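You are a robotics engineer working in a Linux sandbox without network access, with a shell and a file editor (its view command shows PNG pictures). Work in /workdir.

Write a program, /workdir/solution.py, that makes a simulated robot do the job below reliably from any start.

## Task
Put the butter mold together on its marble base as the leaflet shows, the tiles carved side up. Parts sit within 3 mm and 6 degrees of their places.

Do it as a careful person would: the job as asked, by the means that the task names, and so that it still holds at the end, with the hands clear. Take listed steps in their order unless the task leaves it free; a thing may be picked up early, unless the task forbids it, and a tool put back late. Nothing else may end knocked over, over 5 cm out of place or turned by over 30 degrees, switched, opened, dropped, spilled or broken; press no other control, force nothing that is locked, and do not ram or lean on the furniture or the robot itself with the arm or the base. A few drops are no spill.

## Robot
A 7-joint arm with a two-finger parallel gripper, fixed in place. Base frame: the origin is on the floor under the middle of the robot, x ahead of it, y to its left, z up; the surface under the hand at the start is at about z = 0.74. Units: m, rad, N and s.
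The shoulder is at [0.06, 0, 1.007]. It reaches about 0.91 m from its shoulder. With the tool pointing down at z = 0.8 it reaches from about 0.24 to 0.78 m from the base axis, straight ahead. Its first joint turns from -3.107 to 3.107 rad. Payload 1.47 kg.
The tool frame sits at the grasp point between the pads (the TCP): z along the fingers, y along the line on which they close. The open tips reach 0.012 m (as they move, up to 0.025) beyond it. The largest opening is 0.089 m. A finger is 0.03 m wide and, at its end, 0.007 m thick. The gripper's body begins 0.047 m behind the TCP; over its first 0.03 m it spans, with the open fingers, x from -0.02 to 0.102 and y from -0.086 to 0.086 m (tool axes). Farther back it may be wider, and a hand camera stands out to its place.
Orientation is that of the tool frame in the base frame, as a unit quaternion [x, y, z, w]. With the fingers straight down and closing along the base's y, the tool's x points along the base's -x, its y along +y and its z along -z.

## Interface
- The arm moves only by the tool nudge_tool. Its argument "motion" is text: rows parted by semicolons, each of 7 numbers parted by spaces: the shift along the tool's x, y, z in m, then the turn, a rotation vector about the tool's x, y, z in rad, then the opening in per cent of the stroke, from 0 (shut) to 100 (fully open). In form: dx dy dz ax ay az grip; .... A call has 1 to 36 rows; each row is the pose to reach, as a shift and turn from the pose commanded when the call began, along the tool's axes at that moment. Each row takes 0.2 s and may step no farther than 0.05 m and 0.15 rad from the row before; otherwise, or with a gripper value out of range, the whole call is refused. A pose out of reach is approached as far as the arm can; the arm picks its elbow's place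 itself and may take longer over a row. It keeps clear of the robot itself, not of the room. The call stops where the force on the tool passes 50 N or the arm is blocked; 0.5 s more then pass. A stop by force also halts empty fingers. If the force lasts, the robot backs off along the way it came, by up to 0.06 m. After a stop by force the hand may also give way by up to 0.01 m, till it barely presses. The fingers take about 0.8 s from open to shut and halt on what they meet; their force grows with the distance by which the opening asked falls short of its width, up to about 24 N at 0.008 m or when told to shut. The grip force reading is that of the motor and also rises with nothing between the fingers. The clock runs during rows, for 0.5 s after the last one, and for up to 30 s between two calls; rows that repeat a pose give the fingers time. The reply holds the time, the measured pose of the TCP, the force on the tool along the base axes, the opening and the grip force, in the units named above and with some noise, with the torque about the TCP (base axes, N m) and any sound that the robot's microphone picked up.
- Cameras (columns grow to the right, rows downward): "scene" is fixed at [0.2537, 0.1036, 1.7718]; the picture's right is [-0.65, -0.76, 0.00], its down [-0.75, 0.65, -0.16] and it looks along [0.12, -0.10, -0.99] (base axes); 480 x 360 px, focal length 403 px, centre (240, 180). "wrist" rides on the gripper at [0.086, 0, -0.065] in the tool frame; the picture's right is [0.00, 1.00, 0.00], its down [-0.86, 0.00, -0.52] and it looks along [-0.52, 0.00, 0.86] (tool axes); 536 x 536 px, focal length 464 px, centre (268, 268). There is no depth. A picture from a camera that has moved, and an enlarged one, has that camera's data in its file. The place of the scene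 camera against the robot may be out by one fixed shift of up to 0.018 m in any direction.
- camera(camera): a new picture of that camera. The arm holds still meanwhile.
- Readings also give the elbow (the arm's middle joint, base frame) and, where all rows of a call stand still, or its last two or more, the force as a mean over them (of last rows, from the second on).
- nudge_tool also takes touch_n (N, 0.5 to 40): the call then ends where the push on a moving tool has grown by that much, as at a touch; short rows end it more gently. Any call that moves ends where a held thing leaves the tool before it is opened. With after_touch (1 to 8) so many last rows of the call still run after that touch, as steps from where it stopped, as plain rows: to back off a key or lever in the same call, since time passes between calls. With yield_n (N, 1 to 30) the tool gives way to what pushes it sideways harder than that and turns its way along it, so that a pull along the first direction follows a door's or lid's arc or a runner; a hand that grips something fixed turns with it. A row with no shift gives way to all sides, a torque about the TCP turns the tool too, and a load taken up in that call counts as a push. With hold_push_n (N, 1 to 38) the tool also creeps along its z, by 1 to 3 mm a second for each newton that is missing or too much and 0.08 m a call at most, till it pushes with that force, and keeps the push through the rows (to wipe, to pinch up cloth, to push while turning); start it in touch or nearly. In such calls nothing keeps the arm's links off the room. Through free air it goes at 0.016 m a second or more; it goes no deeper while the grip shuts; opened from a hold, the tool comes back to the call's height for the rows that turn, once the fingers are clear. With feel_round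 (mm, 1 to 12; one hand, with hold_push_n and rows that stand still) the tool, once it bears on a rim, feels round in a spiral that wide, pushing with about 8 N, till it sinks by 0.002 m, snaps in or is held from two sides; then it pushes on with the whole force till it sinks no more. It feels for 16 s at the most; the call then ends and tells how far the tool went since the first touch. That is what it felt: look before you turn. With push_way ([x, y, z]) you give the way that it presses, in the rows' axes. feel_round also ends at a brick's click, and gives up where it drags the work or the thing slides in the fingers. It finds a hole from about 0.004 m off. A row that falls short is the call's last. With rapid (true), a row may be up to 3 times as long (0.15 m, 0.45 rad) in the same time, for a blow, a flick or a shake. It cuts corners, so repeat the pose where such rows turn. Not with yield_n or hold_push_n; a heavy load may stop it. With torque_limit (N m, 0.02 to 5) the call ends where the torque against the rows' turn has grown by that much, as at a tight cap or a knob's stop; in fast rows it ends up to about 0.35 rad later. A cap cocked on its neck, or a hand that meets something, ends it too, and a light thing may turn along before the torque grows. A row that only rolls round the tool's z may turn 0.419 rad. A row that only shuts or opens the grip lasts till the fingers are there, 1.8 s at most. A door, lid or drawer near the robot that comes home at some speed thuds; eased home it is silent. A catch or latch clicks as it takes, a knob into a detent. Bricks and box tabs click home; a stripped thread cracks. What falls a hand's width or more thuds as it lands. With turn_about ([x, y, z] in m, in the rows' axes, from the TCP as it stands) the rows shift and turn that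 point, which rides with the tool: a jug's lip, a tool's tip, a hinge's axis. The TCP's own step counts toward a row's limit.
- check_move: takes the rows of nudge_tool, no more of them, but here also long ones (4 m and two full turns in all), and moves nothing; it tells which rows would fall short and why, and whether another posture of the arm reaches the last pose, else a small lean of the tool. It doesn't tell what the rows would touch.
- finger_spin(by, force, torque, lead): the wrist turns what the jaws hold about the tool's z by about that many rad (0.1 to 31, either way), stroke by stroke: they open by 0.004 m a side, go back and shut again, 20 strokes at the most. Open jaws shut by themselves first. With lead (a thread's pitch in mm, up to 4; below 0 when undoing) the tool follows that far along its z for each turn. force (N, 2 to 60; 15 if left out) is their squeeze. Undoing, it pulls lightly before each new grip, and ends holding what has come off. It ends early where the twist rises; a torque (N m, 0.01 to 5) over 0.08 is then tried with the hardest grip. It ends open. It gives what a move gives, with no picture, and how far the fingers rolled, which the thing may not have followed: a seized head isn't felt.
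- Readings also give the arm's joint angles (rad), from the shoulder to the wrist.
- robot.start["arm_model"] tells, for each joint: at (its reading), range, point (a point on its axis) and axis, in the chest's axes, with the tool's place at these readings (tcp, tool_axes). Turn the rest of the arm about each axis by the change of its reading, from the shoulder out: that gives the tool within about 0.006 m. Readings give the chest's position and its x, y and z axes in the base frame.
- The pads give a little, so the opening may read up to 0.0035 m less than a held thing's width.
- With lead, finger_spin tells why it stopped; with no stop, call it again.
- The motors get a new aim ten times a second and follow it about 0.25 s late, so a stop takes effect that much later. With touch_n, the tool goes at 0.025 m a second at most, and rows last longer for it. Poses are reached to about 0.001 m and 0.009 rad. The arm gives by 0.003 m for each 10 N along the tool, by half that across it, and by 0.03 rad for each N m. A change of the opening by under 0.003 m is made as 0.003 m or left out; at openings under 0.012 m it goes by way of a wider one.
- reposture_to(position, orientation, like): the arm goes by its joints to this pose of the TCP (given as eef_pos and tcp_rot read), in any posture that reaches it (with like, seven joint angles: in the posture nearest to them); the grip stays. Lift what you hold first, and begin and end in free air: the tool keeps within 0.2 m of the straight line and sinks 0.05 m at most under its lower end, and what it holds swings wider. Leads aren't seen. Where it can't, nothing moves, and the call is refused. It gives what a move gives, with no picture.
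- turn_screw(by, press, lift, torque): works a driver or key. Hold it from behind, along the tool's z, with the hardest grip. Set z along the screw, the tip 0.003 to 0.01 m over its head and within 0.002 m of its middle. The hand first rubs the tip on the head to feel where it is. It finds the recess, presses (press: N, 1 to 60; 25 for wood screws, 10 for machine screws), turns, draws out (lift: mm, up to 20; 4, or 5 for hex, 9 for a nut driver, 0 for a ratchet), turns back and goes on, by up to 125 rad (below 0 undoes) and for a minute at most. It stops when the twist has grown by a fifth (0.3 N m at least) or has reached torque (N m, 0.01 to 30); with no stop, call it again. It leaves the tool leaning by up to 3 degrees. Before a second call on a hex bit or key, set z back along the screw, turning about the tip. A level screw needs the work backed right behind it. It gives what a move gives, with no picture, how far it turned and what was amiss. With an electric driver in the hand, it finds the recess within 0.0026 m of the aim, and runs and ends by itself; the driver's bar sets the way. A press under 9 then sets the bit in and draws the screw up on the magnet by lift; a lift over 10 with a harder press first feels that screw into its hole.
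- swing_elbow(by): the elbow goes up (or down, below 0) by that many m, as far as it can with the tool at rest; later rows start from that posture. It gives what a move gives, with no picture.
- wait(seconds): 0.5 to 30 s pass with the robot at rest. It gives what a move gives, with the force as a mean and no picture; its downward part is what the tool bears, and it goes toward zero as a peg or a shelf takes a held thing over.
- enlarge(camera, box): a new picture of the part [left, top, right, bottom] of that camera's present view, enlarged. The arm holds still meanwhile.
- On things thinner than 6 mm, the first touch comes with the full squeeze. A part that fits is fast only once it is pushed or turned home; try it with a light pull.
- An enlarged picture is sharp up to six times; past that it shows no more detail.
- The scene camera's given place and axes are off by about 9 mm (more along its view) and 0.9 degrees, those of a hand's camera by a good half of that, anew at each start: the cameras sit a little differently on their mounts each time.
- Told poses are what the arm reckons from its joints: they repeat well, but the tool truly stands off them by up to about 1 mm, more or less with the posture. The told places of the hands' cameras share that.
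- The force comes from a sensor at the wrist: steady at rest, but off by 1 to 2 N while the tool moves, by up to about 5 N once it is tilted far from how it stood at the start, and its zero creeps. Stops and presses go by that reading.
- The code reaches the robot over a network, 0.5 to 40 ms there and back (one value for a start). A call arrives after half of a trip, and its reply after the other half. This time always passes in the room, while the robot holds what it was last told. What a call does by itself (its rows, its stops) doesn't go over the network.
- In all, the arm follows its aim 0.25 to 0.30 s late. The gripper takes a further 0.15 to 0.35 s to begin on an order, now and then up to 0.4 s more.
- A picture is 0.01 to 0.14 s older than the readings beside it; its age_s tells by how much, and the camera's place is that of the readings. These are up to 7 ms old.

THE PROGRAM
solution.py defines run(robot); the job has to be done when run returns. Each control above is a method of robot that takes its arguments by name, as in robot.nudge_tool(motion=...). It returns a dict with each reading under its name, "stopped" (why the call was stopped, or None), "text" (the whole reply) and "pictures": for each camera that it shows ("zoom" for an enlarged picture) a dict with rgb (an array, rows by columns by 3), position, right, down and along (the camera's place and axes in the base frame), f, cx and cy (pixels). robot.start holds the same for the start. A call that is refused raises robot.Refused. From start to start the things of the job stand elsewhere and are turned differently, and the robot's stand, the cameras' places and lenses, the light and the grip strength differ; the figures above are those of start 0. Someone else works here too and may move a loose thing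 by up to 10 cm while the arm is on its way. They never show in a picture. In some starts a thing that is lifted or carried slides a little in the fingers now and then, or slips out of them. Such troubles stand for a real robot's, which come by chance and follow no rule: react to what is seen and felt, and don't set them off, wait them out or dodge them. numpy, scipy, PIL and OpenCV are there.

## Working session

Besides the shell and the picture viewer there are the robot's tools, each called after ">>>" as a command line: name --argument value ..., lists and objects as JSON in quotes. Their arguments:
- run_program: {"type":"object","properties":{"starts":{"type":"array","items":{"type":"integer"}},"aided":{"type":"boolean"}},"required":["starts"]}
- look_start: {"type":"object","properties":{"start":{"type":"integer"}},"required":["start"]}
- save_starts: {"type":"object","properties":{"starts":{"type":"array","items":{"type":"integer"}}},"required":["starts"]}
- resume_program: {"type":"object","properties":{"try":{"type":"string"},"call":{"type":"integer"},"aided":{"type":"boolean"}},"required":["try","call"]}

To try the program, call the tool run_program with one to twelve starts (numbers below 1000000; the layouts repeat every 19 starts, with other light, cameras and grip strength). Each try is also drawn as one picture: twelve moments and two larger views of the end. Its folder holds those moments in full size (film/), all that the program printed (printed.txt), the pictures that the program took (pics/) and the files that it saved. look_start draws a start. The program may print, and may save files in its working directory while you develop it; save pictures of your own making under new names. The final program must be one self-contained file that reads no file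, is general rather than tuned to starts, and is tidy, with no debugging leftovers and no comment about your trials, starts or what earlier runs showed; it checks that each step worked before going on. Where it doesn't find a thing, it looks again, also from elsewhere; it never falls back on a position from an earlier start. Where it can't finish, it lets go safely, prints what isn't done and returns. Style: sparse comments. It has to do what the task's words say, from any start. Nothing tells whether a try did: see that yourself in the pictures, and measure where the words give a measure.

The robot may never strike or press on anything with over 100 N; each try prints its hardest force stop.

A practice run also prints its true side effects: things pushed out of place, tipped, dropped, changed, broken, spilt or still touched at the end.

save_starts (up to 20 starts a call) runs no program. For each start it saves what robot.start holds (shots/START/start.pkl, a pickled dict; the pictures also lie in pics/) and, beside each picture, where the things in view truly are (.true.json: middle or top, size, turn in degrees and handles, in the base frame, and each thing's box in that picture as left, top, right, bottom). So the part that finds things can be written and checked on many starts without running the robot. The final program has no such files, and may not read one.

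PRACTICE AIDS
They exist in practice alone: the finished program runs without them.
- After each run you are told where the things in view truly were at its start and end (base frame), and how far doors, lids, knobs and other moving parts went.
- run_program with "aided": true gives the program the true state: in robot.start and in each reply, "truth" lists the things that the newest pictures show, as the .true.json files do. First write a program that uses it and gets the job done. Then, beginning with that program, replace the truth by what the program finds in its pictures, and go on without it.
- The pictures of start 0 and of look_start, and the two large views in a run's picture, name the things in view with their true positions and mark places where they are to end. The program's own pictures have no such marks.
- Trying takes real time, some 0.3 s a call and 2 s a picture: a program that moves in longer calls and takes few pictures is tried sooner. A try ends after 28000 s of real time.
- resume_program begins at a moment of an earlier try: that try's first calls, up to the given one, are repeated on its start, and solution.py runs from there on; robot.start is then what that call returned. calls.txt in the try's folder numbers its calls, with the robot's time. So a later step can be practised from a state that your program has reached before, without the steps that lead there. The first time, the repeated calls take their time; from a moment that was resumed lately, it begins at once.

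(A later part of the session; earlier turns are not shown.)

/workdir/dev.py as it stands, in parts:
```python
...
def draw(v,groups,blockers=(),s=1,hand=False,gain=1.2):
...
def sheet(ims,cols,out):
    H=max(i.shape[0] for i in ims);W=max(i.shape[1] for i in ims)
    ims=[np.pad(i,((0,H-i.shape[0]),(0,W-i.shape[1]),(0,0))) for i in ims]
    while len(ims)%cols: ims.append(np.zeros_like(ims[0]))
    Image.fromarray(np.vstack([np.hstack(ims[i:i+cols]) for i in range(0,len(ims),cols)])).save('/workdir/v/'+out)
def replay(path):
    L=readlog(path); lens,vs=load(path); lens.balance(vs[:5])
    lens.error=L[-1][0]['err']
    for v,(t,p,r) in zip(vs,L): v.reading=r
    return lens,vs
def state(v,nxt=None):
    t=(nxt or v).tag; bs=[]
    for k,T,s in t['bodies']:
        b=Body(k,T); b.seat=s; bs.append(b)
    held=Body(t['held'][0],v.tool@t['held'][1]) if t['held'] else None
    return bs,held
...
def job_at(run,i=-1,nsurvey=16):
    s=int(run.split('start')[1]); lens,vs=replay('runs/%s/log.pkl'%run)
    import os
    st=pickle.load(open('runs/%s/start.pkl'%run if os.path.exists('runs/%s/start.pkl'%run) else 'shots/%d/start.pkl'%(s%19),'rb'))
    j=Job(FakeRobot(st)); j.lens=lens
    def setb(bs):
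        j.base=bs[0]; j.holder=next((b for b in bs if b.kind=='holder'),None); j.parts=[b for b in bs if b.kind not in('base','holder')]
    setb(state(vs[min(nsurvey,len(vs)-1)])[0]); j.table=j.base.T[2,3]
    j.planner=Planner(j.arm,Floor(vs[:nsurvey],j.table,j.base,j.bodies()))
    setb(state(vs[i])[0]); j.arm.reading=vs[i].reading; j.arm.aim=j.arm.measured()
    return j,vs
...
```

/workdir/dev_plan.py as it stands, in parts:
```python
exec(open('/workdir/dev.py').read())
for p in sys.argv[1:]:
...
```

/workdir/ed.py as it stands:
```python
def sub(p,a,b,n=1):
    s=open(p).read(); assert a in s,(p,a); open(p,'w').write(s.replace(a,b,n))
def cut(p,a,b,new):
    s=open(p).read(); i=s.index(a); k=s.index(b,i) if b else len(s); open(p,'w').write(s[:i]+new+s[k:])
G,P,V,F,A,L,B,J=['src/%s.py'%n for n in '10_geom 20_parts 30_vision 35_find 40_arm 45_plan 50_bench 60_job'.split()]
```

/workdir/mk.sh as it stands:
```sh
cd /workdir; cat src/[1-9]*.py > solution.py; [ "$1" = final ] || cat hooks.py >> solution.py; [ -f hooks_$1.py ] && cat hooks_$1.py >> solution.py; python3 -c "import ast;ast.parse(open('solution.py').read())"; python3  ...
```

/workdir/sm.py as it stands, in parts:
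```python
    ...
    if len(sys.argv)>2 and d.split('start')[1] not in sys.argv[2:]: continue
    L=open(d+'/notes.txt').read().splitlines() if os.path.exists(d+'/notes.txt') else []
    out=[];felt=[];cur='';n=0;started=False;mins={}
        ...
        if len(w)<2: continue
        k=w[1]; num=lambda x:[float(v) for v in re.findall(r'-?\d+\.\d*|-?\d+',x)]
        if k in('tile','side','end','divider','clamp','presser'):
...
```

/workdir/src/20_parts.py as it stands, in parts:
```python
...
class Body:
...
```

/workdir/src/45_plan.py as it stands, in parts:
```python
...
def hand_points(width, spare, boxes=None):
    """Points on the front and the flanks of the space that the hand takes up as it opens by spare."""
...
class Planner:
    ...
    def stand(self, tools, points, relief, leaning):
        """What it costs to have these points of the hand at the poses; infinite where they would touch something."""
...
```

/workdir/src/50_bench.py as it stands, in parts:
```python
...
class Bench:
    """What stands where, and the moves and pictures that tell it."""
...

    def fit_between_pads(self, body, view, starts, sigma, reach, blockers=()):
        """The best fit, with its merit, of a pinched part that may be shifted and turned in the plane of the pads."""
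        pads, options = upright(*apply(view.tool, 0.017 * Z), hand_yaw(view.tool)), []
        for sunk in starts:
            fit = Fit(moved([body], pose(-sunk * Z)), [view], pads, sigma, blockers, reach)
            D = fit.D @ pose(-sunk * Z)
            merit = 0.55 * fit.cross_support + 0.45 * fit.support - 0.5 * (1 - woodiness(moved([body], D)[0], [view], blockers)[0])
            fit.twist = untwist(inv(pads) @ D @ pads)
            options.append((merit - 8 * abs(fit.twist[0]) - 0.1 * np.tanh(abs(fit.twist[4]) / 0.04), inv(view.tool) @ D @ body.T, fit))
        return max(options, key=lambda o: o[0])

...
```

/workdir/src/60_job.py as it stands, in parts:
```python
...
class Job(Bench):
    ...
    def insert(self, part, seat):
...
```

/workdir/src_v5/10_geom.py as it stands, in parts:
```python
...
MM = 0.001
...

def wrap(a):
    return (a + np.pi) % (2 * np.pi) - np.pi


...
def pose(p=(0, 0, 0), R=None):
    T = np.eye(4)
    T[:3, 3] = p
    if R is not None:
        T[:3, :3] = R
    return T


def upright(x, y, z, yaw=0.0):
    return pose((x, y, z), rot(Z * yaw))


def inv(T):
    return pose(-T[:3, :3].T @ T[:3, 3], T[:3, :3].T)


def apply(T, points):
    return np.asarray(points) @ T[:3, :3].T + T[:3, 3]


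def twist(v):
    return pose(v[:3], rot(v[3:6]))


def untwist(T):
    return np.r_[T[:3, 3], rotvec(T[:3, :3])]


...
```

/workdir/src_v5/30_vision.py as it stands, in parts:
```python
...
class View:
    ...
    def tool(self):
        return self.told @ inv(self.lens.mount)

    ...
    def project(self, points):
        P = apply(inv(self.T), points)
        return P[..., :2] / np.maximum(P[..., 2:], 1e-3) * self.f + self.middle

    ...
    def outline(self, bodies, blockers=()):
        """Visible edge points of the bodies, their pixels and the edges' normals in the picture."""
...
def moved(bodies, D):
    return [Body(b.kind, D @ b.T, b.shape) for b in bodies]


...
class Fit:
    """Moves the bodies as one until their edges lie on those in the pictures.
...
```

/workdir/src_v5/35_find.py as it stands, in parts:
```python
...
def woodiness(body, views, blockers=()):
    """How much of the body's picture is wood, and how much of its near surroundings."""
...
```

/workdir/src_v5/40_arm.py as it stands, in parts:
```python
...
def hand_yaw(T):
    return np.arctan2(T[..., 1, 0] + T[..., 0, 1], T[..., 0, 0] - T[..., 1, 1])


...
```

View /workdir/v/a.png

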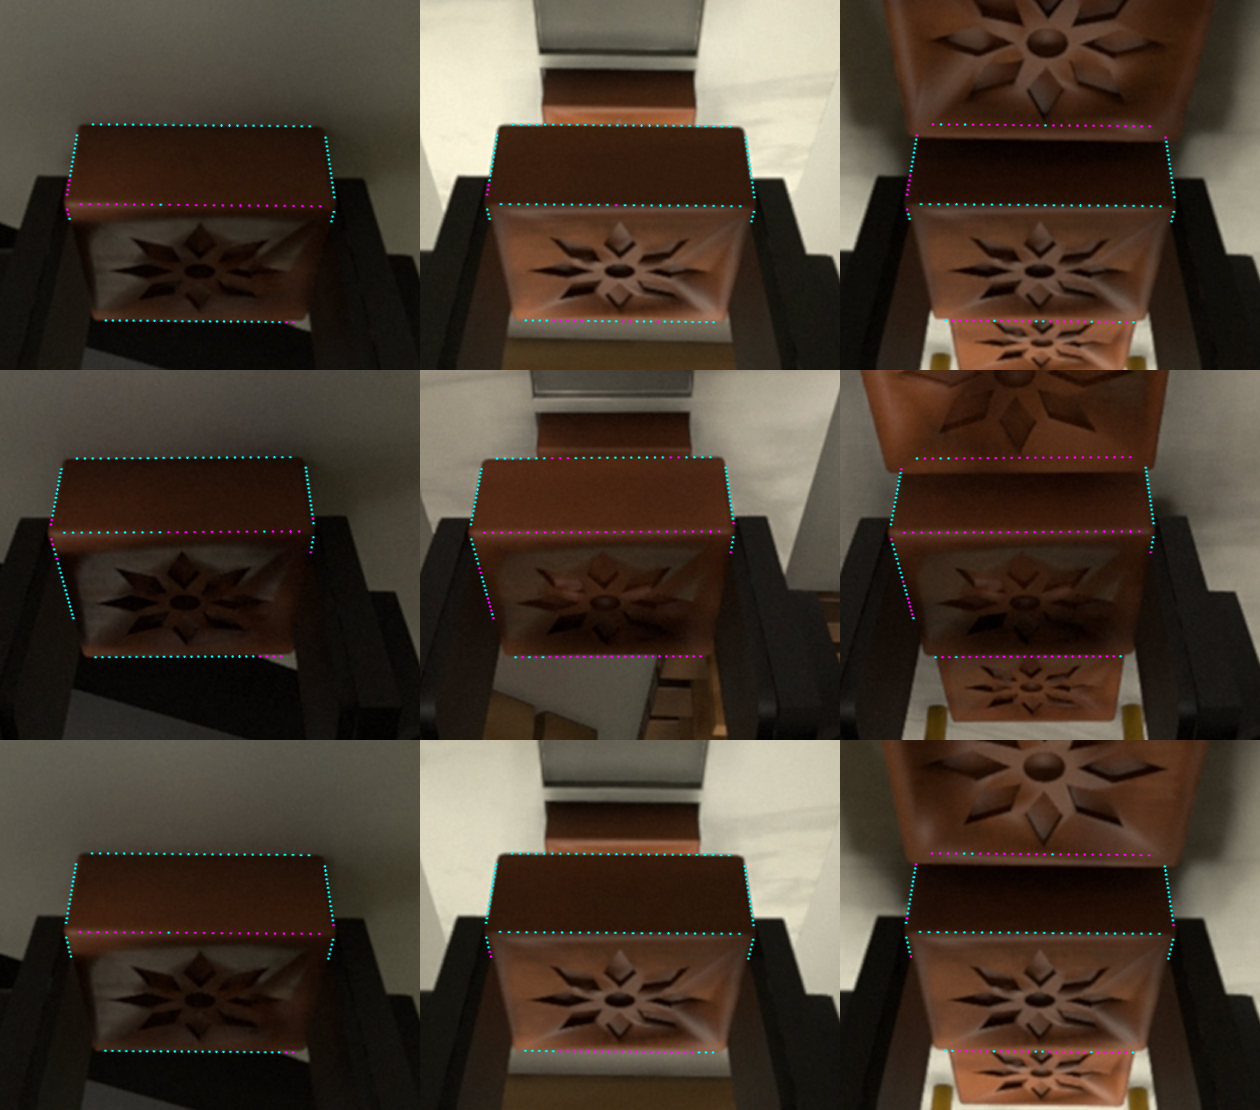

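```bash
cd /workdir && cat > /tmp/e.py <<'E'
import sys; sys.path.insert(0,'/workdir')
from ed import *
cut(B,"    def fit_between_pads(",None,'''    def fit_between_pads(self, body, view, starts, sigma, reach, blockers):
        """The best fit, with its merit, of a pinched part that may be shifted and turned in the plane of the pads."""
        pads, options = upright(*apply(view.tool, 0.017 * Z), hand_yaw(view.tool)), []
        for sunk in starts:
            fit = Fit(moved([body], pose(-sunk * Z)), [view], pads, sigma, blockers, reach)
            D = fit.D @ pose(-sunk * Z)
            wood = woodiness(moved([body], D)[0], [view], blockers)[0]
            merit = 0.55 * fit.cross_support + 0.45 * fit.support - 0.5 * (1 - wood)
            fit.twist = untwist(inv(pads) @ D @ pads)
            merit -= 8 * abs(fit.twist[0]) + 0.1 * np.tanh(abs(fit.twist[4]) / 0.04)
            options.append((merit, inv(view.tool) @ D @ body.T, fit))
        return max(options, key=first)

    def fit_hold(self, view):
        """Updates the held part's pose in the hand, which is as it was grasped unless it has plainly slid."""
        body, mold = Body(self.held.kind, view.tool @ self.grasp), self.mold()
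        sigma = [0.0007, 0.0004, 0.0005, 0.004, 0.006, 0.005]
        merit, self.hold, fit = max((self.fit_between_pads(body, view, [0], sigma, reach, mold)
                                     for reach in (None, [0, 0.001, 0, 0, 0, 0])), key=first)
        if fit.cross_support < 0.75:
            starts = np.arange(-4, 25, 4) * MM
            wide = max((self.fit_between_pads(body, view, starts, [x, 0.0003, 0.003, 0.003, turn / 2 + 0.01, 0.003],
                                              [x, 0, 0.002, 0, turn, 0], mold)
                        for x, turn in ((0.001, 0), (0.007, 0), (0.005, 0.35))), key=first)
            if fit.cross_support < 0.5 or wide[0] > merit + 0.15:
                note("  hold", round(merit, 2), round(fit.cross_support, 2), "wide", wide[2].twist * 1000, round(wide[0], 2), round(wide[2].cross_support, 2))
            if wide[0] > merit + 0.15:
                self.grasp = self.hold = wide[1]
''')
sub(G,"def wrap(a):",'''def first(items):
    return items[0]


def wrap(a):''')
E
python3 /tmp/e.py; grep -n "first" src/[1-9]*.py | grep -v '"""' | cut -c1-150; cat > /tmp/t1.py <<'E'
exec(open('/workdir/dev.py').read())
import re
def note(*w): pass
for d in sorted(glob.glob('runs/02[156]_*')):
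    try: lens,vs=replay(d+'/log.pkl')
    except Exception as e: continue
    L=open(d+'/notes.txt').read().splitlines()
    holds={int(l.split(']')[0][1:]):re.sub(' +',' ',l) for l in L if '  hold ' in l}
    steer=[int(l.split(']')[0][1:]) for l in L if '  steer ' in l]
    b=Bench.__new__(Bench)
    for i in steer:
        v=vs[i]
        if not v.tag['held'] or (i not in holds and v.tag['held'][0]!='tile'): continue
        bs,held=state(v); b.base=bs[0]; b.parts=[x for x in bs if x.kind not in('base','holder')]; b.held=held
        b.grasp=g=v.tag['held'][1]
        b.fit_hold(v)
        ch=untwist(inv(g)@b.hold)*1000
        if b.grasp is not g or i in holds:
            old=''
            if i in holds:
                w=holds[i].split(); old='ACC' if float(w[-2])>float(w[2])+0.15 else 'rej'
            new='ACC' if b.grasp is not g else 'rej'
            if old!=new and (old or new=='ACC'): print(d[5:],i,held.kind,old,'->',new,np.round(ch,1),holds.get(i,''))
E
python3 /tmp/t1.py
```

```text
src/10_geom.py:17:def first(items):
src/30_vision.py:178:    for (view, points, normal), first in product(sets, range(0, len(grid), 2000)):
src/30_vision.py:179:        C, batch = (inv(view.T) @ frame).astype(np.float32), slice(first, first + 2000)
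src/35_find.py:66:            first = (inside @ normal).max()
src/35_find.py:68:            counts = np.histogram(points @ normal[:2] - first, 300, (0, 300 * CELL), weights=weight)[0]
src/35_find.py:69:            lines.append((np.convolve(counts, (0.5, 1, 0.5), "same"), normal, first + (np.arange(300) + 0.5) * CELL))
src/45_plan.py:151:            first = np.unique(group[order], return_index=True, return_inverse=True)
src/45_plan.py:152:            whole = self.stand(tools[order[first[1]]], hand_points(width, spare), here, 0.12)
src/45_plan.py:153:            total = (cost + tips)[order] + (whole - tips[order[first[1]]])[first[2]] + 0.3 * i
src/45_plan.py:208:            firsts = [self.carry(kind, start, picks, spot, others, False)
src/45_plan.py:210:            for plan in sorted(firsts)[:8]:
src/50_bench.py:368:        return max(options, key=first)
src/50_bench.py:375:                                     for reach in (None, [0, 0.001, 0, 0, 0, 0])), key=first)
src/50_bench.py:380:                        for x, turn in ((0.001, 0), (0.007, 0), (0.005, 0.35))), key=first)
021_start76 68 divider ACC -> rej [-0.4  0.5  0.  -1.2  3.6 -2. ] [68] hold 0.74 0.66 wide [-0.4 -0.4 -0.9 0.6 -4.2 -0.9] 0.9 0.88
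021_start77 24 tile ACC -> rej [ 0.1  0.   0.3 -0.1  0.8 -0.4] [24] hold 0.66 0.64 wide [ 0.1 -0. 0.4 0.1 -21.8 0.1] 0.89 0.95
021_start77 25 tile ACC -> rej [-0.1  0.1  0.1 -0.  -0.5  0. ] [25] hold 0.72 0.73 wide [-0.8 0.1 -0.6 0.1 5.1 0.2] 0.89 0.95
021_start78 30 tile ACC -> rej [ 0.1 -0.1  0.2 -0.1 -4.5 -0.1] [30] hold 0.45 0.39 wide [ 1.1 -0. 0.9 -0.2 -6.4 -0.1] 0.63 0.65
021_start80 23 tile ACC -> rej [-0.2  0.1 -0.1 -0.3 -0.7 -0.2] [23] hold 0.64 0.59 wide [-1.1 0. -0.6 -0.1 1.5 -0. ] 0.83 0.9
021_start80 31 tile  -> ACC [ -1.1  -0.   -4.5   0.2 144.6   0.5] 
021_start83 41 side rej -> ACC [ 0.2 -0.   0.3  0.1 -5.2  0.3] [41] hold 0.59 0.47 wide [-0.1 0. 0.5 -0.4 7.3 -0.2] 0.71 0.67
021_start84 24 tile ACC -> rej [-0.   0.   0.2  0.2 -1.3 -0.4] [24] hold 0.74 0.7 wide [ 0.5 -0.2 0.4 0.5 -1.7 0.2] 0.94 0.94
021_start84 64 divider ACC -> rej [-0.2 -0.   0.3 -0.4  2.8  0.1] [64] hold 0.69 0.56 wide [ 0.9 0. 1.7 0.6 -1.1 0.1] 0.89 0.88
021_start86 47 end ACC -> rej [-0.3 -0.1  0.2 -0.7  7.1  0.6] [47] hold 0.76 0.67 wide [-0. 0. 0.2 0.5 -9.7 0.2] 0.93 0.91
025_start110 56 end ACC -> rej [ 0.4  0.  -0.2  0.5 -3.6 -0.1] [56] hold 0.72 0.62 wide [ 0.8 -0.1 2.1 -0.2 -0.3 -0. ] 0.91 0.91
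025_start111 31 tile  -> ACC [ 0.2 -0.2  0.5 -0.  -8.4  0.6] 
025_start112 61 divider ACC -> rej [ 0.2 -0.   0.1 -1.7 -3.9 -1.6] [61] hold 0.74 0.65 wide [ 1. 0.1 2.2 0.7 -5.8 -0.4] 0.9 0.88
025_start112 67 divider ACC -> rej [-0.  -0.1  0.1 -1.9 -2.  -0.8] [67] hold 0.68 0.56 wide [ 0.4 0.1 1. 1.4 -8.7 -0.4] 0.86 0.82
025_start113 18 tile  -> ACC [-0.1 -0.4  0.7 -6.6 -0.2  0.2] 
025_start113 57 divider ACC -> rej [-0.4 -0.   0.1 -1.   6.  -2. ] [57] hold 0.66 0.55 wide [ 0.3 0. 0.8 0.7 -13.7 -0.7] 0.89 0.9
025_start120 24 tile ACC -> rej [-0.3  0.1  0.3  0.4  2.3 -0.4] [24] hold 0.68 0.68 wide [ 0.7 0.1 0.9 0.2 -11.7 0.4] 0.84 0.91
026_start113 37 tile ACC -> rej [-0.1  0.   0.3  0.6  2.6 -0.4] [37] hold 0.63 0.61 wide [ 1.1 0.2 1.1 0.3 -8.6 0.3] 0.79 0.83
026_start80 46 tile rej -> ACC [-0.3  0.1 -0.4 -0.1 16.9  0.1] [46] hold 0.49 0.42 wide [ 0.7 -0. 2.5 -0.7 96.3 -0.4] 0.59 0.68
026_start80 79 end ACC -> rej [ 0.   0.2  0.2  2.4  1.  -0.5] [79] hold 0.71 0.67 wide [-0.2 -0.1 0.1 -1.4 -8.4 -0.3] 0.88 0.91
026_start80 96 divider ACC -> rej [-0.1 -0.1  0.3 -1.3 -2.3  0.4] [96] hold 0.7 0.6 wide [0.4 0. 0.3 1. 4. 0.2] 0.92 0.91
026_start84 43 tile ACC -> rej [-0.   0.1  0.   0.1  8.1  0. ] [43] hold 0.67 0.62 wide [ 0.1 0. -0.1 0.1 12.1 0.2] 0.91 0.92
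026_start84 68 end ACC -> rej [-0.1 -0.1  0.2 -0.3  2.2  0.2] [68] hold 0.72 0.59 wide [ 0.5 0. 1. 0.7 -7.4 0.1] 0.9 0.88
026_start84 77 end ACC -> rej [ 0.2  0.  -0.   1.3  1.   0.1] [77] hold 0.73 0.63 wide [ 0.5 0. 1.5 -0.6 -2.1 0.1] 0.9 0.88
026_start90 35 tile  -> ACC [-1.6  0.1  1.4  0.1 16.5 -0.1] 
026_start90 36 tile  -> ACC [-2.3  0.1  2.6  0.5  5.2 -0.5] 
026_start90 79 end ACC -> rej [ 0.2  0.  -0.  -0.  -0.9 -1.8] [79] hold 0.75 0.66 wide [-0.1 -0. 0.3 -0.2 -7.4 -0.7] 0.92 0.91
026_start99 45 tile  -> ACC [-1.2  0.  -1.8  0.1 76.8 -0.3] 
```

```bash
cd /workdir && cat > /tmp/t1.py <<'E'
exec(open('/workdir/dev.py').read())
ims=[]
for d,idx in (('026_start90',(34,35,36)),):
    lens,vs=replay('runs/%s/log.pkl'%d); b=Bench.__new__(Bench); im2=[]
    for i in idx:
        v=vs[i]; bs,held=state(v); b.base=bs[0]; b.parts=[x for x in bs if x.kind not in('base','holder')]; b.held=held
        b.grasp=g=v.tag['held'][1]; b.fit_hold(v)
        ims.append(draw(v,[held],b.mold(),1.5,gain=2)[330:700,200:620]); im2.append(draw(v,[Body('tile',v.tool@b.hold)],b.mold(),1.5,gain=2)[330:700,200:620])
sheet(ims+im2,3,'a.png')
E
python3 /tmp/t1.py; sed -n '/^\[3[0-9]\]/p' runs/026_start90/notes.txt | cut -c1-140
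```

```text
  hold 0.57 0.6 wide [  1.4   -0.05   1.45  -0.15 -16.46  -0.07] 0.77 0.93
  hold 0.47 0.48 wide [ 2.21 -0.1   2.58 -0.49 -5.18 -0.53] 0.66 0.81
[31]   seated 0.88 0.88 4 free [ 0.5 -0.1 -0.1 -1.5  7.6  0.8]  0.88
[31] tile [ 597.4 -130.1  747.7] seat 0 cost 0.4 lean 1 > 0 +z +z w41 t 167.0
[32]   seen [ 0.6  0.3 -0.   0.2  1.5 -0.4] 0.9
[33]   pinch 41.2 [-0.2 -0.8  0.6 -0.6 -1.  -0.5] 0.82 144
[34]   steer [ -0.4   1.1 -54.5] [0.1 0.  0.2]
[35]   steer [-0.5 -0.9 -0.8] [ 0.   0.1 -0.1]
[36]   steer [-0.1  0.8  0.4] [-0.   0.1 -0.1]
[36]   down 0.4 [ 0.1 -0.2  0.3]
[37]   seated 0.91 0.93 1 free [-0.3 -0.   1.3 -3.4 19.8 -4.7]  0.94
```

View /workdir/v/a.png

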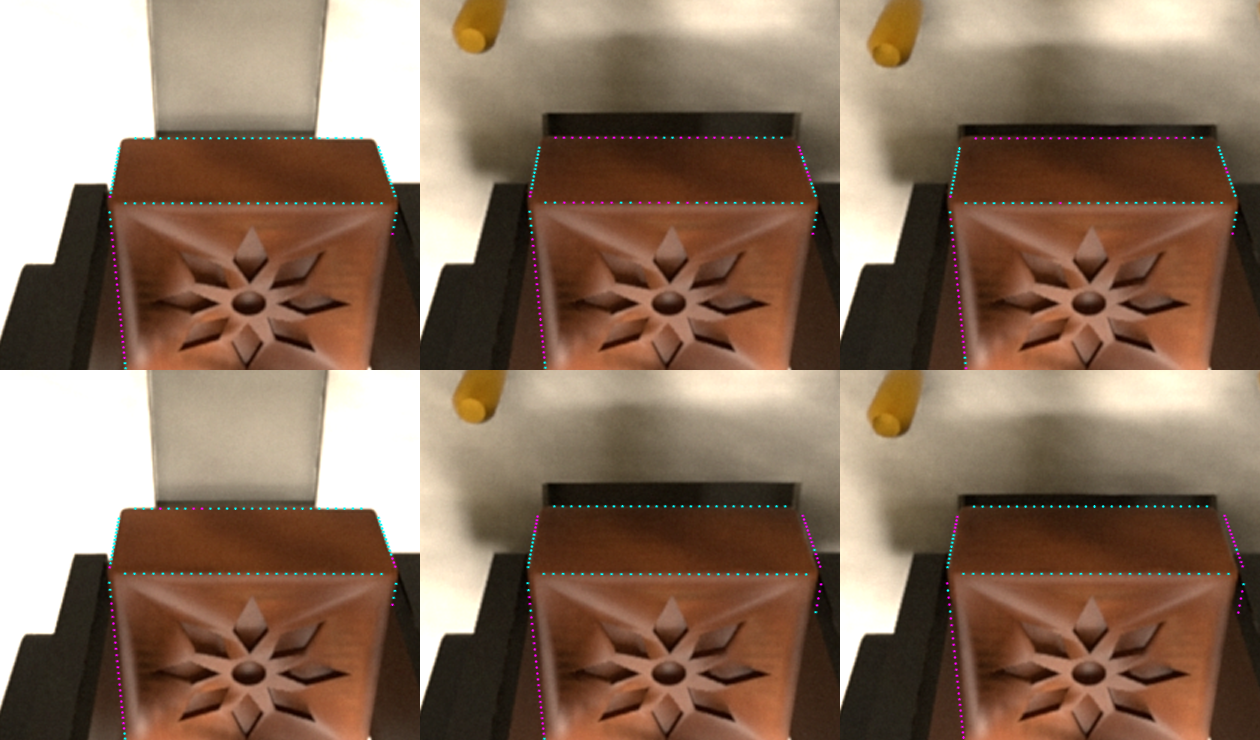

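```bash
cd /workdir && cat > /tmp/e.py <<'E'
import sys; sys.path.insert(0,'/workdir')
from ed import *
sub(B,'''            if wide[0] > merit + 0.15:
                self.grasp = self.hold = wide[1]
''','''            points, uv, normal = view.outline([body])
            change = ((view.project(apply(view.tool @ wide[1] @ inv(body.T), points)) - uv) * normal).sum(1)
            if wide[0] > merit + 0.15 and (np.abs(change) > 3.5).sum() > 8:
                note("  SLID")
                self.grasp = self.hold = wide[1]
''')
sub(V,"for (view, points, normal), first in product(sets, range(0, len(grid), 2000)):","for (view, points, normal), i in product(sets, range(0, len(grid), 2000)):")
sub(V,"slice(first, first + 2000)","slice(i, i + 2000)")
s=open(F).read().replace("first = (inside @ normal).max()","start = (inside @ normal).max()").replace("normal[:2] - first,","normal[:2] - start,").replace("normal, first + (np","normal, start + (np"); open(F,'w').write(s)
sub(L,'''            first = np.unique(group[order], return_index=True, return_inverse=True)
            whole = self.stand(tools[order[first[1]]], hand_points(width, spare), here, 0.12)
            total = (cost + tips)[order] + (whole - tips[order[first[1]]])[first[2]] + 0.3 * i
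''','''            _, leaders, member = np.unique(group[order], return_index=True, return_inverse=True)
            whole = self.stand(tools[order[leaders]], hand_points(width, spare), here, 0.12)
            total = (cost + tips)[order] + (whole - tips[order[leaders]])[member] + 0.3 * i
''')
E
python3 /tmp/e.py; cat > /tmp/t1.py <<'E'
exec(open('/workdir/dev.py').read())
import re
def note(*w): pass
for d in sorted(glob.glob('runs/02[156]_*')):
    try: lens,vs=replay(d+'/log.pkl')
    except Exception as e: continue
    L=open(d+'/notes.txt').read().splitlines()
    holds={int(l.split(']')[0][1:]):re.sub(' +',' ',l) for l in L if '  hold ' in l}
    steer=[int(l.split(']')[0][1:]) for l in L if '  steer ' in l]
    b=Bench.__new__(Bench); last=-9
    for i in steer:
        v=vs[i]
        if not v.tag['held']: continue
        if i!=last+1: b.grasp=v.tag['held'][1]
        last=i
        bs,held=state(v); b.base=bs[0]; b.parts=[x for x in bs if x.kind not in('base','holder')]; b.held=held
        g=b.grasp; b.fit_hold(v)
        ch=untwist(inv(g)@b.hold)*1000
        old=''
        if i in holds:
            w=holds[i].split(); old='ACC' if float(w[-2])>float(w[2])+0.15 else 'rej'; big=max(abs(float(x)) for x in re.findall(r'-?\d+\.\d*',holds[i])[2:5])>2.5
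        new='ACC' if b.grasp is not g else 'rej'
        if new=='ACC' or old=='ACC' and big: print(d[5:],i,held.kind,old,'->',new,np.round(ch,1)[[0,2,4]],holds.get(i,'')[5:70])
E
python3 /tmp/t1.py
```

```text
021_start77 46 end ACC -> ACC [-0.4  0.4 17.5] hold 0.72 0.63 wide [ -0.1 0. 0.4 -0.2 -17.1 0. ] 0.88 0.91
021_start78 45 side ACC -> ACC [-0.9  1.4  5.1] hold 0.62 0.44 wide [ 0.8 0. 1.4 0.1 -5.2 -1.3] 0.81 0.75
021_start79 62 divider ACC -> ACC [-1.5  2.3  3.9] hold 0.7 0.62 wide [ 1.5 0. 2.3 0.3 -3.1 0.1] 0.88 0.88
021_start79 73 clamp ACC -> ACC [-1.5  0.9 -5.4] hold 0.58 0.43 wide [ 1.6 0.1 0.9 -0.2 5.4 0.4] 0.87 0.86
021_start80 30 tile ACC -> rej [-0.1  0.1  3.6] hold 0.47 0.43 wide [ 2.8 0. 6.4 -0.7 242.7 -0.4] 0.74 0.89
021_start80 32 tile ACC -> rej [-0.2 -0.1  3.3] hold 0.43 0.4 wide [ 0.2 0.1 -3.9 -0. -133.4 0.2] 0.66 0.76
021_start80 61 divider ACC -> ACC [-0.6  0.5 15.8] hold 0.69 0.6 wide [ -0.1 -0.1 0.2 -0. -17.4 -0.2] 0.88 0.91
021_start81 46 side ACC -> ACC [-0.5 -6.6  6. ] hold 0.2 0.24 wide [-0.2 -0.1 -6.6 0.2 5.6 1. ] 0.75 0.67
021_start81 52 side ACC -> ACC [ 0.1 -5.  -0.3] hold 0.19 0.21 wide [-0. -0. -4.9 -0.2 -1.1 0.1] 0.64 0.47
021_start82 62 divider  -> ACC [ 0.8 -1.6 -1.7] 
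021_start84 58 divider ACC -> ACC [-1.   2.   1.3] hold 0.7 0.56 wide [ 0.9 0. 1.9 0.6 -1.3 -0. ] 0.9 0.88
021_start84 64 divider ACC -> ACC [-0.9  1.7  1.1] hold 0.69 0.56 wide [ 0.9 0. 1.7 0.6 -1.1 0.1] 0.89 0.88
021_start84 76 clamp ACC -> ACC [   1.2    5.3 -113. ] hold 0.48 0.43 wide [ 2.1 -0. 5.1 0.4 112.9 -0.2] 0.76 0.86
021_start85 55 divider ACC -> ACC [-0.9  1.9  9.6] hold 0.7 0.56 wide [ 1.1 0.3 2.5 0.3 -6.5 0.3] 0.89 0.88
021_start85 61 divider ACC -> ACC [-1.1  2.1  5.7] hold 0.65 0.53 wide [ -0. 0.1 0.6 0.2 -16.2 -0.2] 0.86 0.84
021_start86 59 divider ACC -> ACC [-2.1  1.3 12.5] hold 0.73 0.66 wide [ 1.7 0.1 1.3 0.1 -12.5 0.1] 0.89 0.9
021_start86 65 divider ACC -> ACC [-2.3  1.4  8. ] hold 0.67 0.55 wide [ 2. 0.1 1.4 -0.2 -7.9 0.1] 0.87 0.85
025_start106 67 divider ACC -> ACC [-0.3  0.3 13.6] hold 0.61 0.51 wide [ -0.3 -0. 0.2 -0.3 -14.3 0.1] 0.89 0.89
025_start107 70 clamp ACC -> ACC [  1.6   2.3 -95. ] hold 0.46 0.46 wide [ -1. -0.1 2.2 -0.1 -95. -0.3] 0.72 0.86
025_start108 18 tile ACC -> ACC [ 0.1 -3.4 -0.8] hold 0.12 0.15 wide [ 0.6 -0. -3.1 0.8 -47.7 0.7] 0.72 0.88
025_start108 66 divider ACC -> ACC [-1.4  2.5 -0.1] hold 0.58 0.44 wide [ 1.4 0.2 2.5 -0.1 0.1 0.3] 0.9 0.88
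025_start108 78 clamp ACC -> ACC [ 0.1 -5.4  8.8] hold 0.07 0.0 wide [-0.3 0. -5.4 0.2 -8.8 -0. ] 0.83 0.86
025_start110 62 divider ACC -> ACC [-1.5  2.7  1.1] hold 0.56 0.44 wide [ 1.5 -0.1 2.7 0.9 -1. 0.1] 0.86 0.88
025_start111 46 end ACC -> ACC [ 1.1  0.7 11.2] hold 0.64 0.6 wide [ 1.6 -0.1 0.6 2.4 10.9 -0.1] 0.87 0.91
025_start111 52 end ACC -> ACC [ 0.2 -6.   0.1] hold 0.15 0.0 wide [ 0.3 -0. -6. 1.8 0.1 0.1] 0.9 0.91
025_start111 58 divider ACC -> ACC [ 1.6 -5.  -5. ] hold 0.25 0.0 wide [ 1.6 -0.1 -4.8 1.1 -3.3 -0.2] 0.88 0.89
025_start111 69 clamp ACC -> ACC [-0.2 -4.7 -7.7] hold -0.0 0.0 wide [ 0.1 -0. -5.2 -0.4 18.6 0.2] 0.85 0.82
025_start112 50 end rej -> ACC [-0.2  0.1 14.5] hold 0.76 0.67 wide [ -0.3 -0. 0.2 1.2 -14.3 -0.3] 0.91 0.91
025_start113 63 divider ACC -> ACC [-0.7  0.6 20.8] hold 0.65 0.55 wide [ -0.2 0. 0.6 1.5 -20.3 -0.9] 0.86 0.9
025_start120 58 end ACC -> ACC [-0.2 -6.7  2.8] hold 0.27 0.17 wide [ 0. 0.1 -6.7 0.6 -2.6 0.2] 0.9 0.91
026_start107 106 clamp ACC -> ACC [  4.1   0.9 -92.4]  hold 0.51 0.46 wide [ 1.5 -0.3 1. -0.6 -92.3 -0.4] 0.77 0.82
026_start113 89 divider ACC -> ACC [-0.7  0.7 15.2] hold 0.61 0.56 wide [ 0.3 0. 0.7 0.8 -15.5 -0.7] 0.85 0.9
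026_start80 86 divider ACC -> ACC [-0.7  0.6 15.9] hold 0.67 0.6 wide [ 0.3 -0. 0.6 0.1 -15.8 -0.1] 0.89 0.91
026_start84 26 tile ACC -> ACC [ 0.1  1.6 -0.7] hold 0.31 0.34 wide [ 0. -0. 1. 0.7 -59.5 0.7] 0.79 0.88
026_start84 67 end  -> ACC [-0.8  1.1  8.5] 
026_start84 77 end ACC -> ACC [-0.6  1.5  2.2] hold 0.73 0.63 wide [ 0.5 0. 1.5 -0.6 -2.1 0.1] 0.9 0.88
026_start90 36 tile  -> ACC [-2.2  2.5  3.8] 
026_start90 96 divider ACC -> ACC [-1.8  2.8  1.7] hold 0.58 0.44 wide [ 1.8 0.2 2.8 -0.4 -1.5 0.5] 0.9 0.88
026_start90 104 clamp ACC -> ACC [-1.8  3.   0.8]  hold 0.43 0.43 wide [ 1.8 -0.1 3.1 0.7 -2.2 0.5] 0.85 0.86
026_start99 78 end ACC -> ACC [-0.4 -6.6  8.9] hold 0.16 0.09 wide [-0.2 -0. -6.7 0.4 -7.4 0.2] 0.85 0.84
```

```bash
cd /workdir && for c in 025_start108:66 025_start110:62 026_start90:96 021_start79:62 021_start86:59 026_start90:104 021_start84:58; do d=${c%:*}; i=${c#*:}; echo == $c; grep -E "^\[($((i-3))|$((i-2))|$((i-1))|$i|$((i+1))|$((i+2)))\]" runs/$d/notes.txt | grep -v "mold\|elbow" | sed 's/  */ /g' | cut -c1-110; done; cat > /tmp/t1.py <<'E'
exec(open('/workdir/dev.py').read())
def note(*w): pass
ims=[];im2=[]
for d,i in (('025_start108',66),('025_start110',62),('026_start90',96),('026_start90',104)):
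    lens,vs=replay('runs/%s/log.pkl'%d); b=Bench.__new__(Bench)
    v=vs[i]; bs,held=state(v); b.base=bs[0]; b.parts=[x for x in bs if x.kind not in('base','holder')]; b.held=held
    b.grasp=g=v.tag['held'][1]; b.fit_hold(v)
    ims.append(draw(v,[held],b.mold(),2,gain=1.5)[330:1072,400:700]); ims.append(draw(v,[Body(held.kind,v.tool@b.hold)],b.mold(),2,gain=1.5)[330:1072,400:700])
sheet(ims[:6],6,'a.png')
E
python3 /tmp/t1.py
```

```text
== 025_start108:66
[63] seated 0.95 110 free [ 0.3 0.5 -0.3 11.8 1.8 -2.7] 0.99
[63] divider [ 473.6 -284.3 770.6] seat 0 cost 0.0 lean 0 > -0 +z +z w5 t 319.5
[64] seen [ 0.1 0.2 -0.4 -2.3 2.9 3.4] 0.85
[65] pinch 4.8 [ 0.1 0.1 -0.2 0.4 1.7 0.5] 0.91 68
[66] hold 0.58 0.44 wide [ 1.4 0.2 2.5 -0.1 0.1 0.3] 0.9 0.88
[66] steer [ -1.4 -0.3 -39. ] [0.1 0.1 0. ]
[67] steer [-0.9 -0.1 0.5] [0.1 0.1 0.1]
[68] steer [-0.1 0.3 0.3] [0.1 0.1 0.1]
[68] down 13.0 [ 0.6 0.2 -0.7]
[68] felt 0 [ 0.7 1. -10.8] [-2.1 0.4 6.6] 
[68] down 2.2 [3.2 0.9 0.2]
== 025_start110:62
[59] seen [-0. -0. -0. 2.9 3. -3.3] 0.98
[60] pinch 4.7 [-0.5 -0.1 -0.3 -0.5 4.1 1.4] 0.9 84
[61] steer [ -0.5 -1.3 -35.8] [-0.1 0.2 0.2]
[62] hold 0.56 0.44 wide [ 1.5 -0.1 2.7 0.9 -1. 0.1] 0.86 0.88
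[62] steer [-1.7 -2.1 -1.8] [-0.1 0.1 0.3]
[63] steer [ 0.2 0.1 -0.5] [-0.1 0.1 0.2]
[63] down 2.6 [0.4 0.8 0.5]
[64] seated 0.81 72 free [ 0.8 0.2 -0.5 -4.8 3.3 -7.9] 1.0
[64] divider [579.5 250. 769.2] seat 1 cost 0.0 lean -0 > -0 +z +z w5 t 351.7
== 026_start90:96
[93] seated 0.88 0.94 4 free [ 0.3 1.1 -0.1 39.2 7.6 -3.4] 0.92
[93] divider [ 496.7 -353.3 768.9] seat 1 cost 0.0 lean -0 > 0 +z +z w5 t 472.2
[94] seen [-0.2 0.1 -0.2 1. 0.5 -0.9] 0.91
[95] pinch 4.8 [-0.2 -0.7 -0. 2.5 4.2 -4. ] 0.9 79
[96] hold 0.58 0.44 wide [ 1.8 0.2 2.8 -0.4 -1.5 0.5] 0.9 0.88
[96] steer [ -1.5 -0.4 -37.8] [-0. -0. 0.1]
[97] steer [ 0.5 -0.2 0.3] [-0. -0.1 0.2]
[97] down 49.7 [ 0.7 -0.4 -0.5]
[97] felt 0 [ -0.1 0. -45.8] [3.1 0.2 0.4] 
[97] down 2.0 [ 1.5 -0.3 -0.1]
[98] seated 0.84 0.44 1 free [ 1.1 0.5 0.7 -0.1 -22.6 0.7] 1.0
== 021_start79:62
[59] seated 0.99 96 free [ 0.2 -0. 0.1 -1.7 2. -4.2] 0.99
[59] divider [591.2 208.6 768.2] seat 0 cost 0.0 lean 0 > -0 +z +z w5 t 347.9
[60] seen [-0.6 -1.5 -0.1 -0.4 1.6 4.7] 0.94
[61] pinch 4.8 [0.1 0.1 0.2 0.4 8.2 0.5] 0.85 114
[62] hold 0.7 0.62 wide [ 1.5 0. 2.3 0.3 -3.1 0.1] 0.88 0.88
[62] steer [ -0.1 -1. -38.5] [-0.2 0.1 -0.2]
[63] steer [-0.4 0.2 0.8] [-0.3 0.1 -0.2]
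[63] down 2.2 [ 0.2 -0.1 0.3]
[64] seated 0.99 96 free [ 0.1 -0.1 -0. 3. 12. -1.5] 0.99
[64] divider [617.9 178.7 768. ] seat 1 cost 0.0 lean 0 > -0 +z +z w5 t 382.1
== 021_start86:59
[56] seated 0.96 95 free [ 0.7 -0.3 -2.1 4.2 -8.1 -4.6] 0.82
[56] divider [ 448.7 -432.7 768.6] seat 0 cost 0.0 lean -0 > 0 +z +z w5 t 353.8
[57] seen [ 0.7 -0.6 0.1 -0.6 1. 11.8] 0.97
[58] pinch 4.8 [-1.8 0.7 -0.1 -2.3 -2.3 1.9] 0.81 109
[59] hold 0.73 0.66 wide [ 1.7 0.1 1.3 0.1 -12.5 0.1] 0.89 0.9
[59] steer [ -1.7 -0.6 -35.4] [ 0. 0.5 -0.1]
[60] steer [-0.7 -0.1 -0. ] [ 0.2 0. -0.1]
[61] steer [ 0.1 0.3 -0.2] [ 0.2 -0.1 -0.1]
[61] down 47.0 [ 0.3 -0.3 0. ]
[61] felt [ -2.9 -2.4 -47.1] [ 0.7 -0.6 0.1] it sank and bears again, or is held from two sides; 
[61] down -0.1 [-0.5 -0.4 2.9]
== 026_start90:104
[101] seated 0.95 0.96 4 free [ 1.2 1.1 -0. 31.5 -7.3 -4.8] 0.97
[101] clamp [ 621. -319.8 754.6] seat 0 cost 0.3 lean 0 > -0 +z +z w12 t 517.9
[102] seen [-1.9 0.4 -1.6 -0. -1.7 4.9] 0.73
[103] pinch 12.0 [ 0.3 -0.5 -0.1 -0.8 0.1 -1.9] 0.48 74
[104] hold 0.43 0.43 wide [ 1.8 -0.1 3.1 0.7 -2.2 0.5] 0.85 0.86
[104] steer [ -2. 0.1 -38.6] [0.2 0.2 0.1]
[105] steer [0.4 0.2 0.3] [0.1 0.2 0.1]
[105] ASKEW [15. -0. 0.]
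[105] down 1.5 [ 0.4 -0.6 -0.5]
[106] seated 0.36 0.43 1 free [ -8.4 2. 1.6 -36.3 1.5 8.3] OFF 0.32
== 021_start84:58
[55] seated 0.96 95 free [ 0.6 0. -1.4 2.1 -4.7 -6.1] 0.98
[55] divider [ 485.6 -321.1 769.2] seat 0 cost 0.0 lean 0 > -0 +z +z w5 t 364.0
[56] seen [-0.1 0. 0.3 1.8 0.4 -3. ] 0.9
[57] pinch 4.9 [-0.1 -0.1 0.2 1.3 -0.3 0.1] 0.86 102
[58] hold 0.7 0.56 wide [ 0.9 0. 1.9 0.6 -1.3 -0. ] 0.9 0.88
[58] steer [ -1.2 -0.9 -37.6] [-0. 0.2 0.1]
[59] steer [0. 0.1 0.6] [-0. 0.1 0.2]
[59] down 1.7 [-0.2 -0.1 0.3]
[60] seated 0.97 96 free [ 0.3 0.1 -1.1 -5.5 24.5 -1.5] 0.86
[60] divider [ 485.5 -281. 769.2] seat 1 cost 0.0 lean 0 > -0 +z +z w5 t 397.7
```

View /workdir/v/a.png

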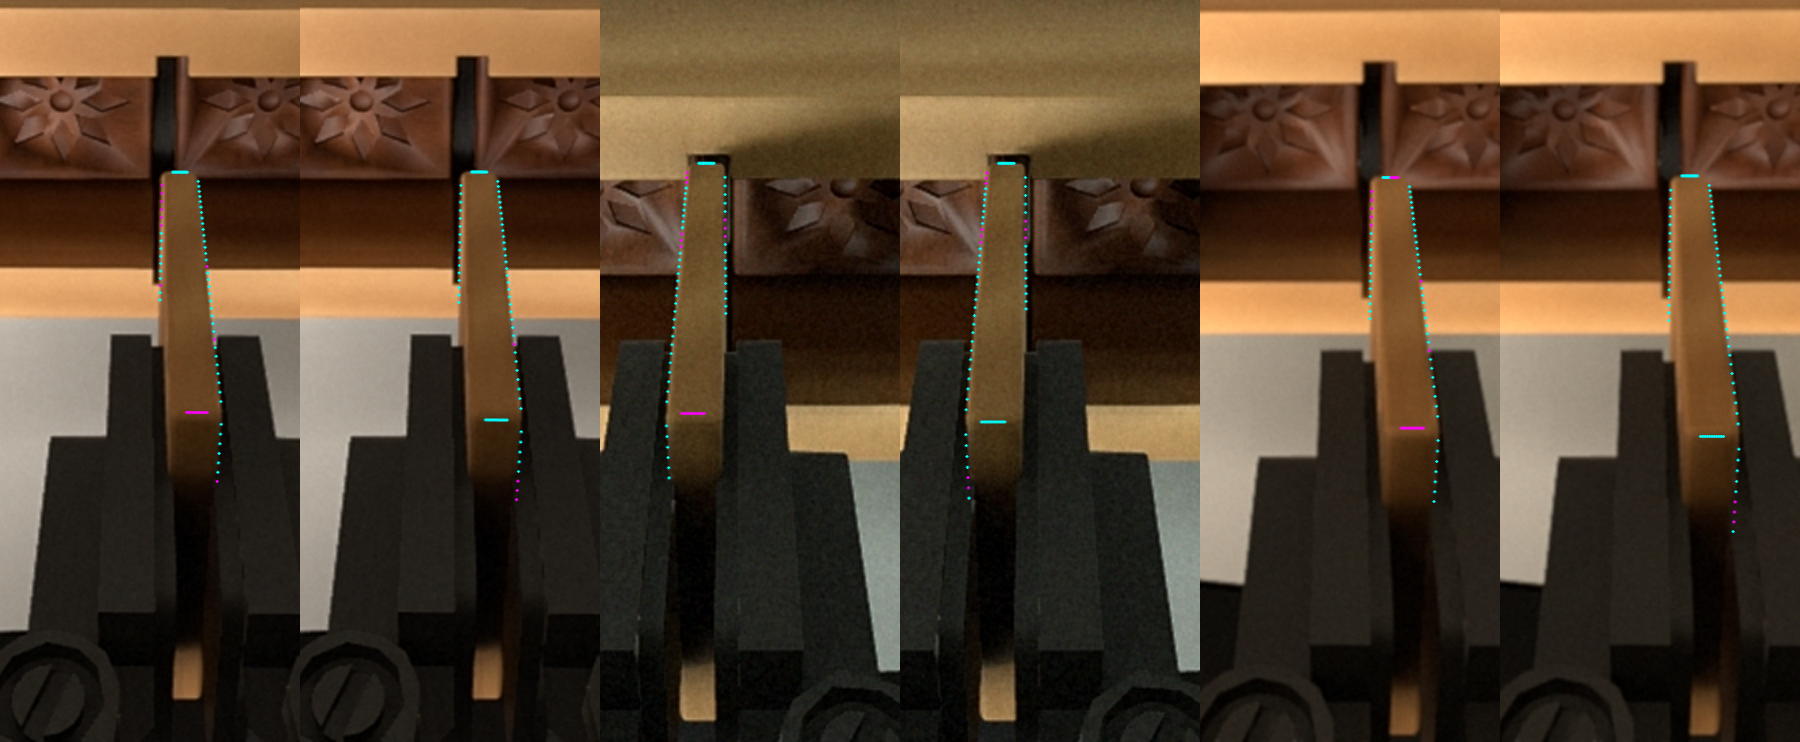

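```bash
cd /workdir && cat > /tmp/e.py <<'E'
import sys; sys.path.insert(0,'/workdir')
from ed import *
cut(B,"            points, uv, normal = view.outline([body])\n            change",'''                note("  SLID")''','''            slide = wide[2].twist
            if wide[0] > merit + 0.15 and (slide[2] < -2 * MM or abs(slide[4]) > 0.04 or np.linalg.norm(slide[:3]) > 4.2 * MM):
''')
E
python3 /tmp/e.py; cat > /tmp/t1.py <<'E'
import re,glob
# final touch-down height after each large accepted or rejected wide fit
for f in sorted(glob.glob('/workdir/runs/02[156]_*/notes.txt')):
    L=[re.sub(' +',' ',l.strip()) for l in open(f)]
    for i,l in enumerate(L):
        if ' hold ' in l:
            v=[float(x) for x in re.findall(r'-?\d+\.\d*',l)]
            acc=v[-2]>v[0]+0.15; new=acc and (v[4]<-2 or abs(v[6])>40 or (v[2]**2+v[4]**2)**.5>4.2)
            if acc and not new and v[4]<-0.7 or not acc and v[4]<-2:
                k=next((k for k in range(i,len(L)) if ' seated ' in L[k] or 'set down' in L[k]),i)
                print(f[14:-10],l[:90],'|',[x[:18] for x in L[i:k] if ' down ' in x][-1:])
E
python3 /tmp/t1.py; sh mk.sh
```

```text
021_start76 [68] hold 0.74 0.66 wide [-0.4 -0.4 -0.9 0.6 -4.2 -0.9] 0.9 0.88 | ['[70] down -0.9 [-0']
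026_start90 [125] hold 0.59 0.43 wide [ 0.5 -0.3 -2. 0.6 -1.2 -1.6] 0.91 0.86 | []
```

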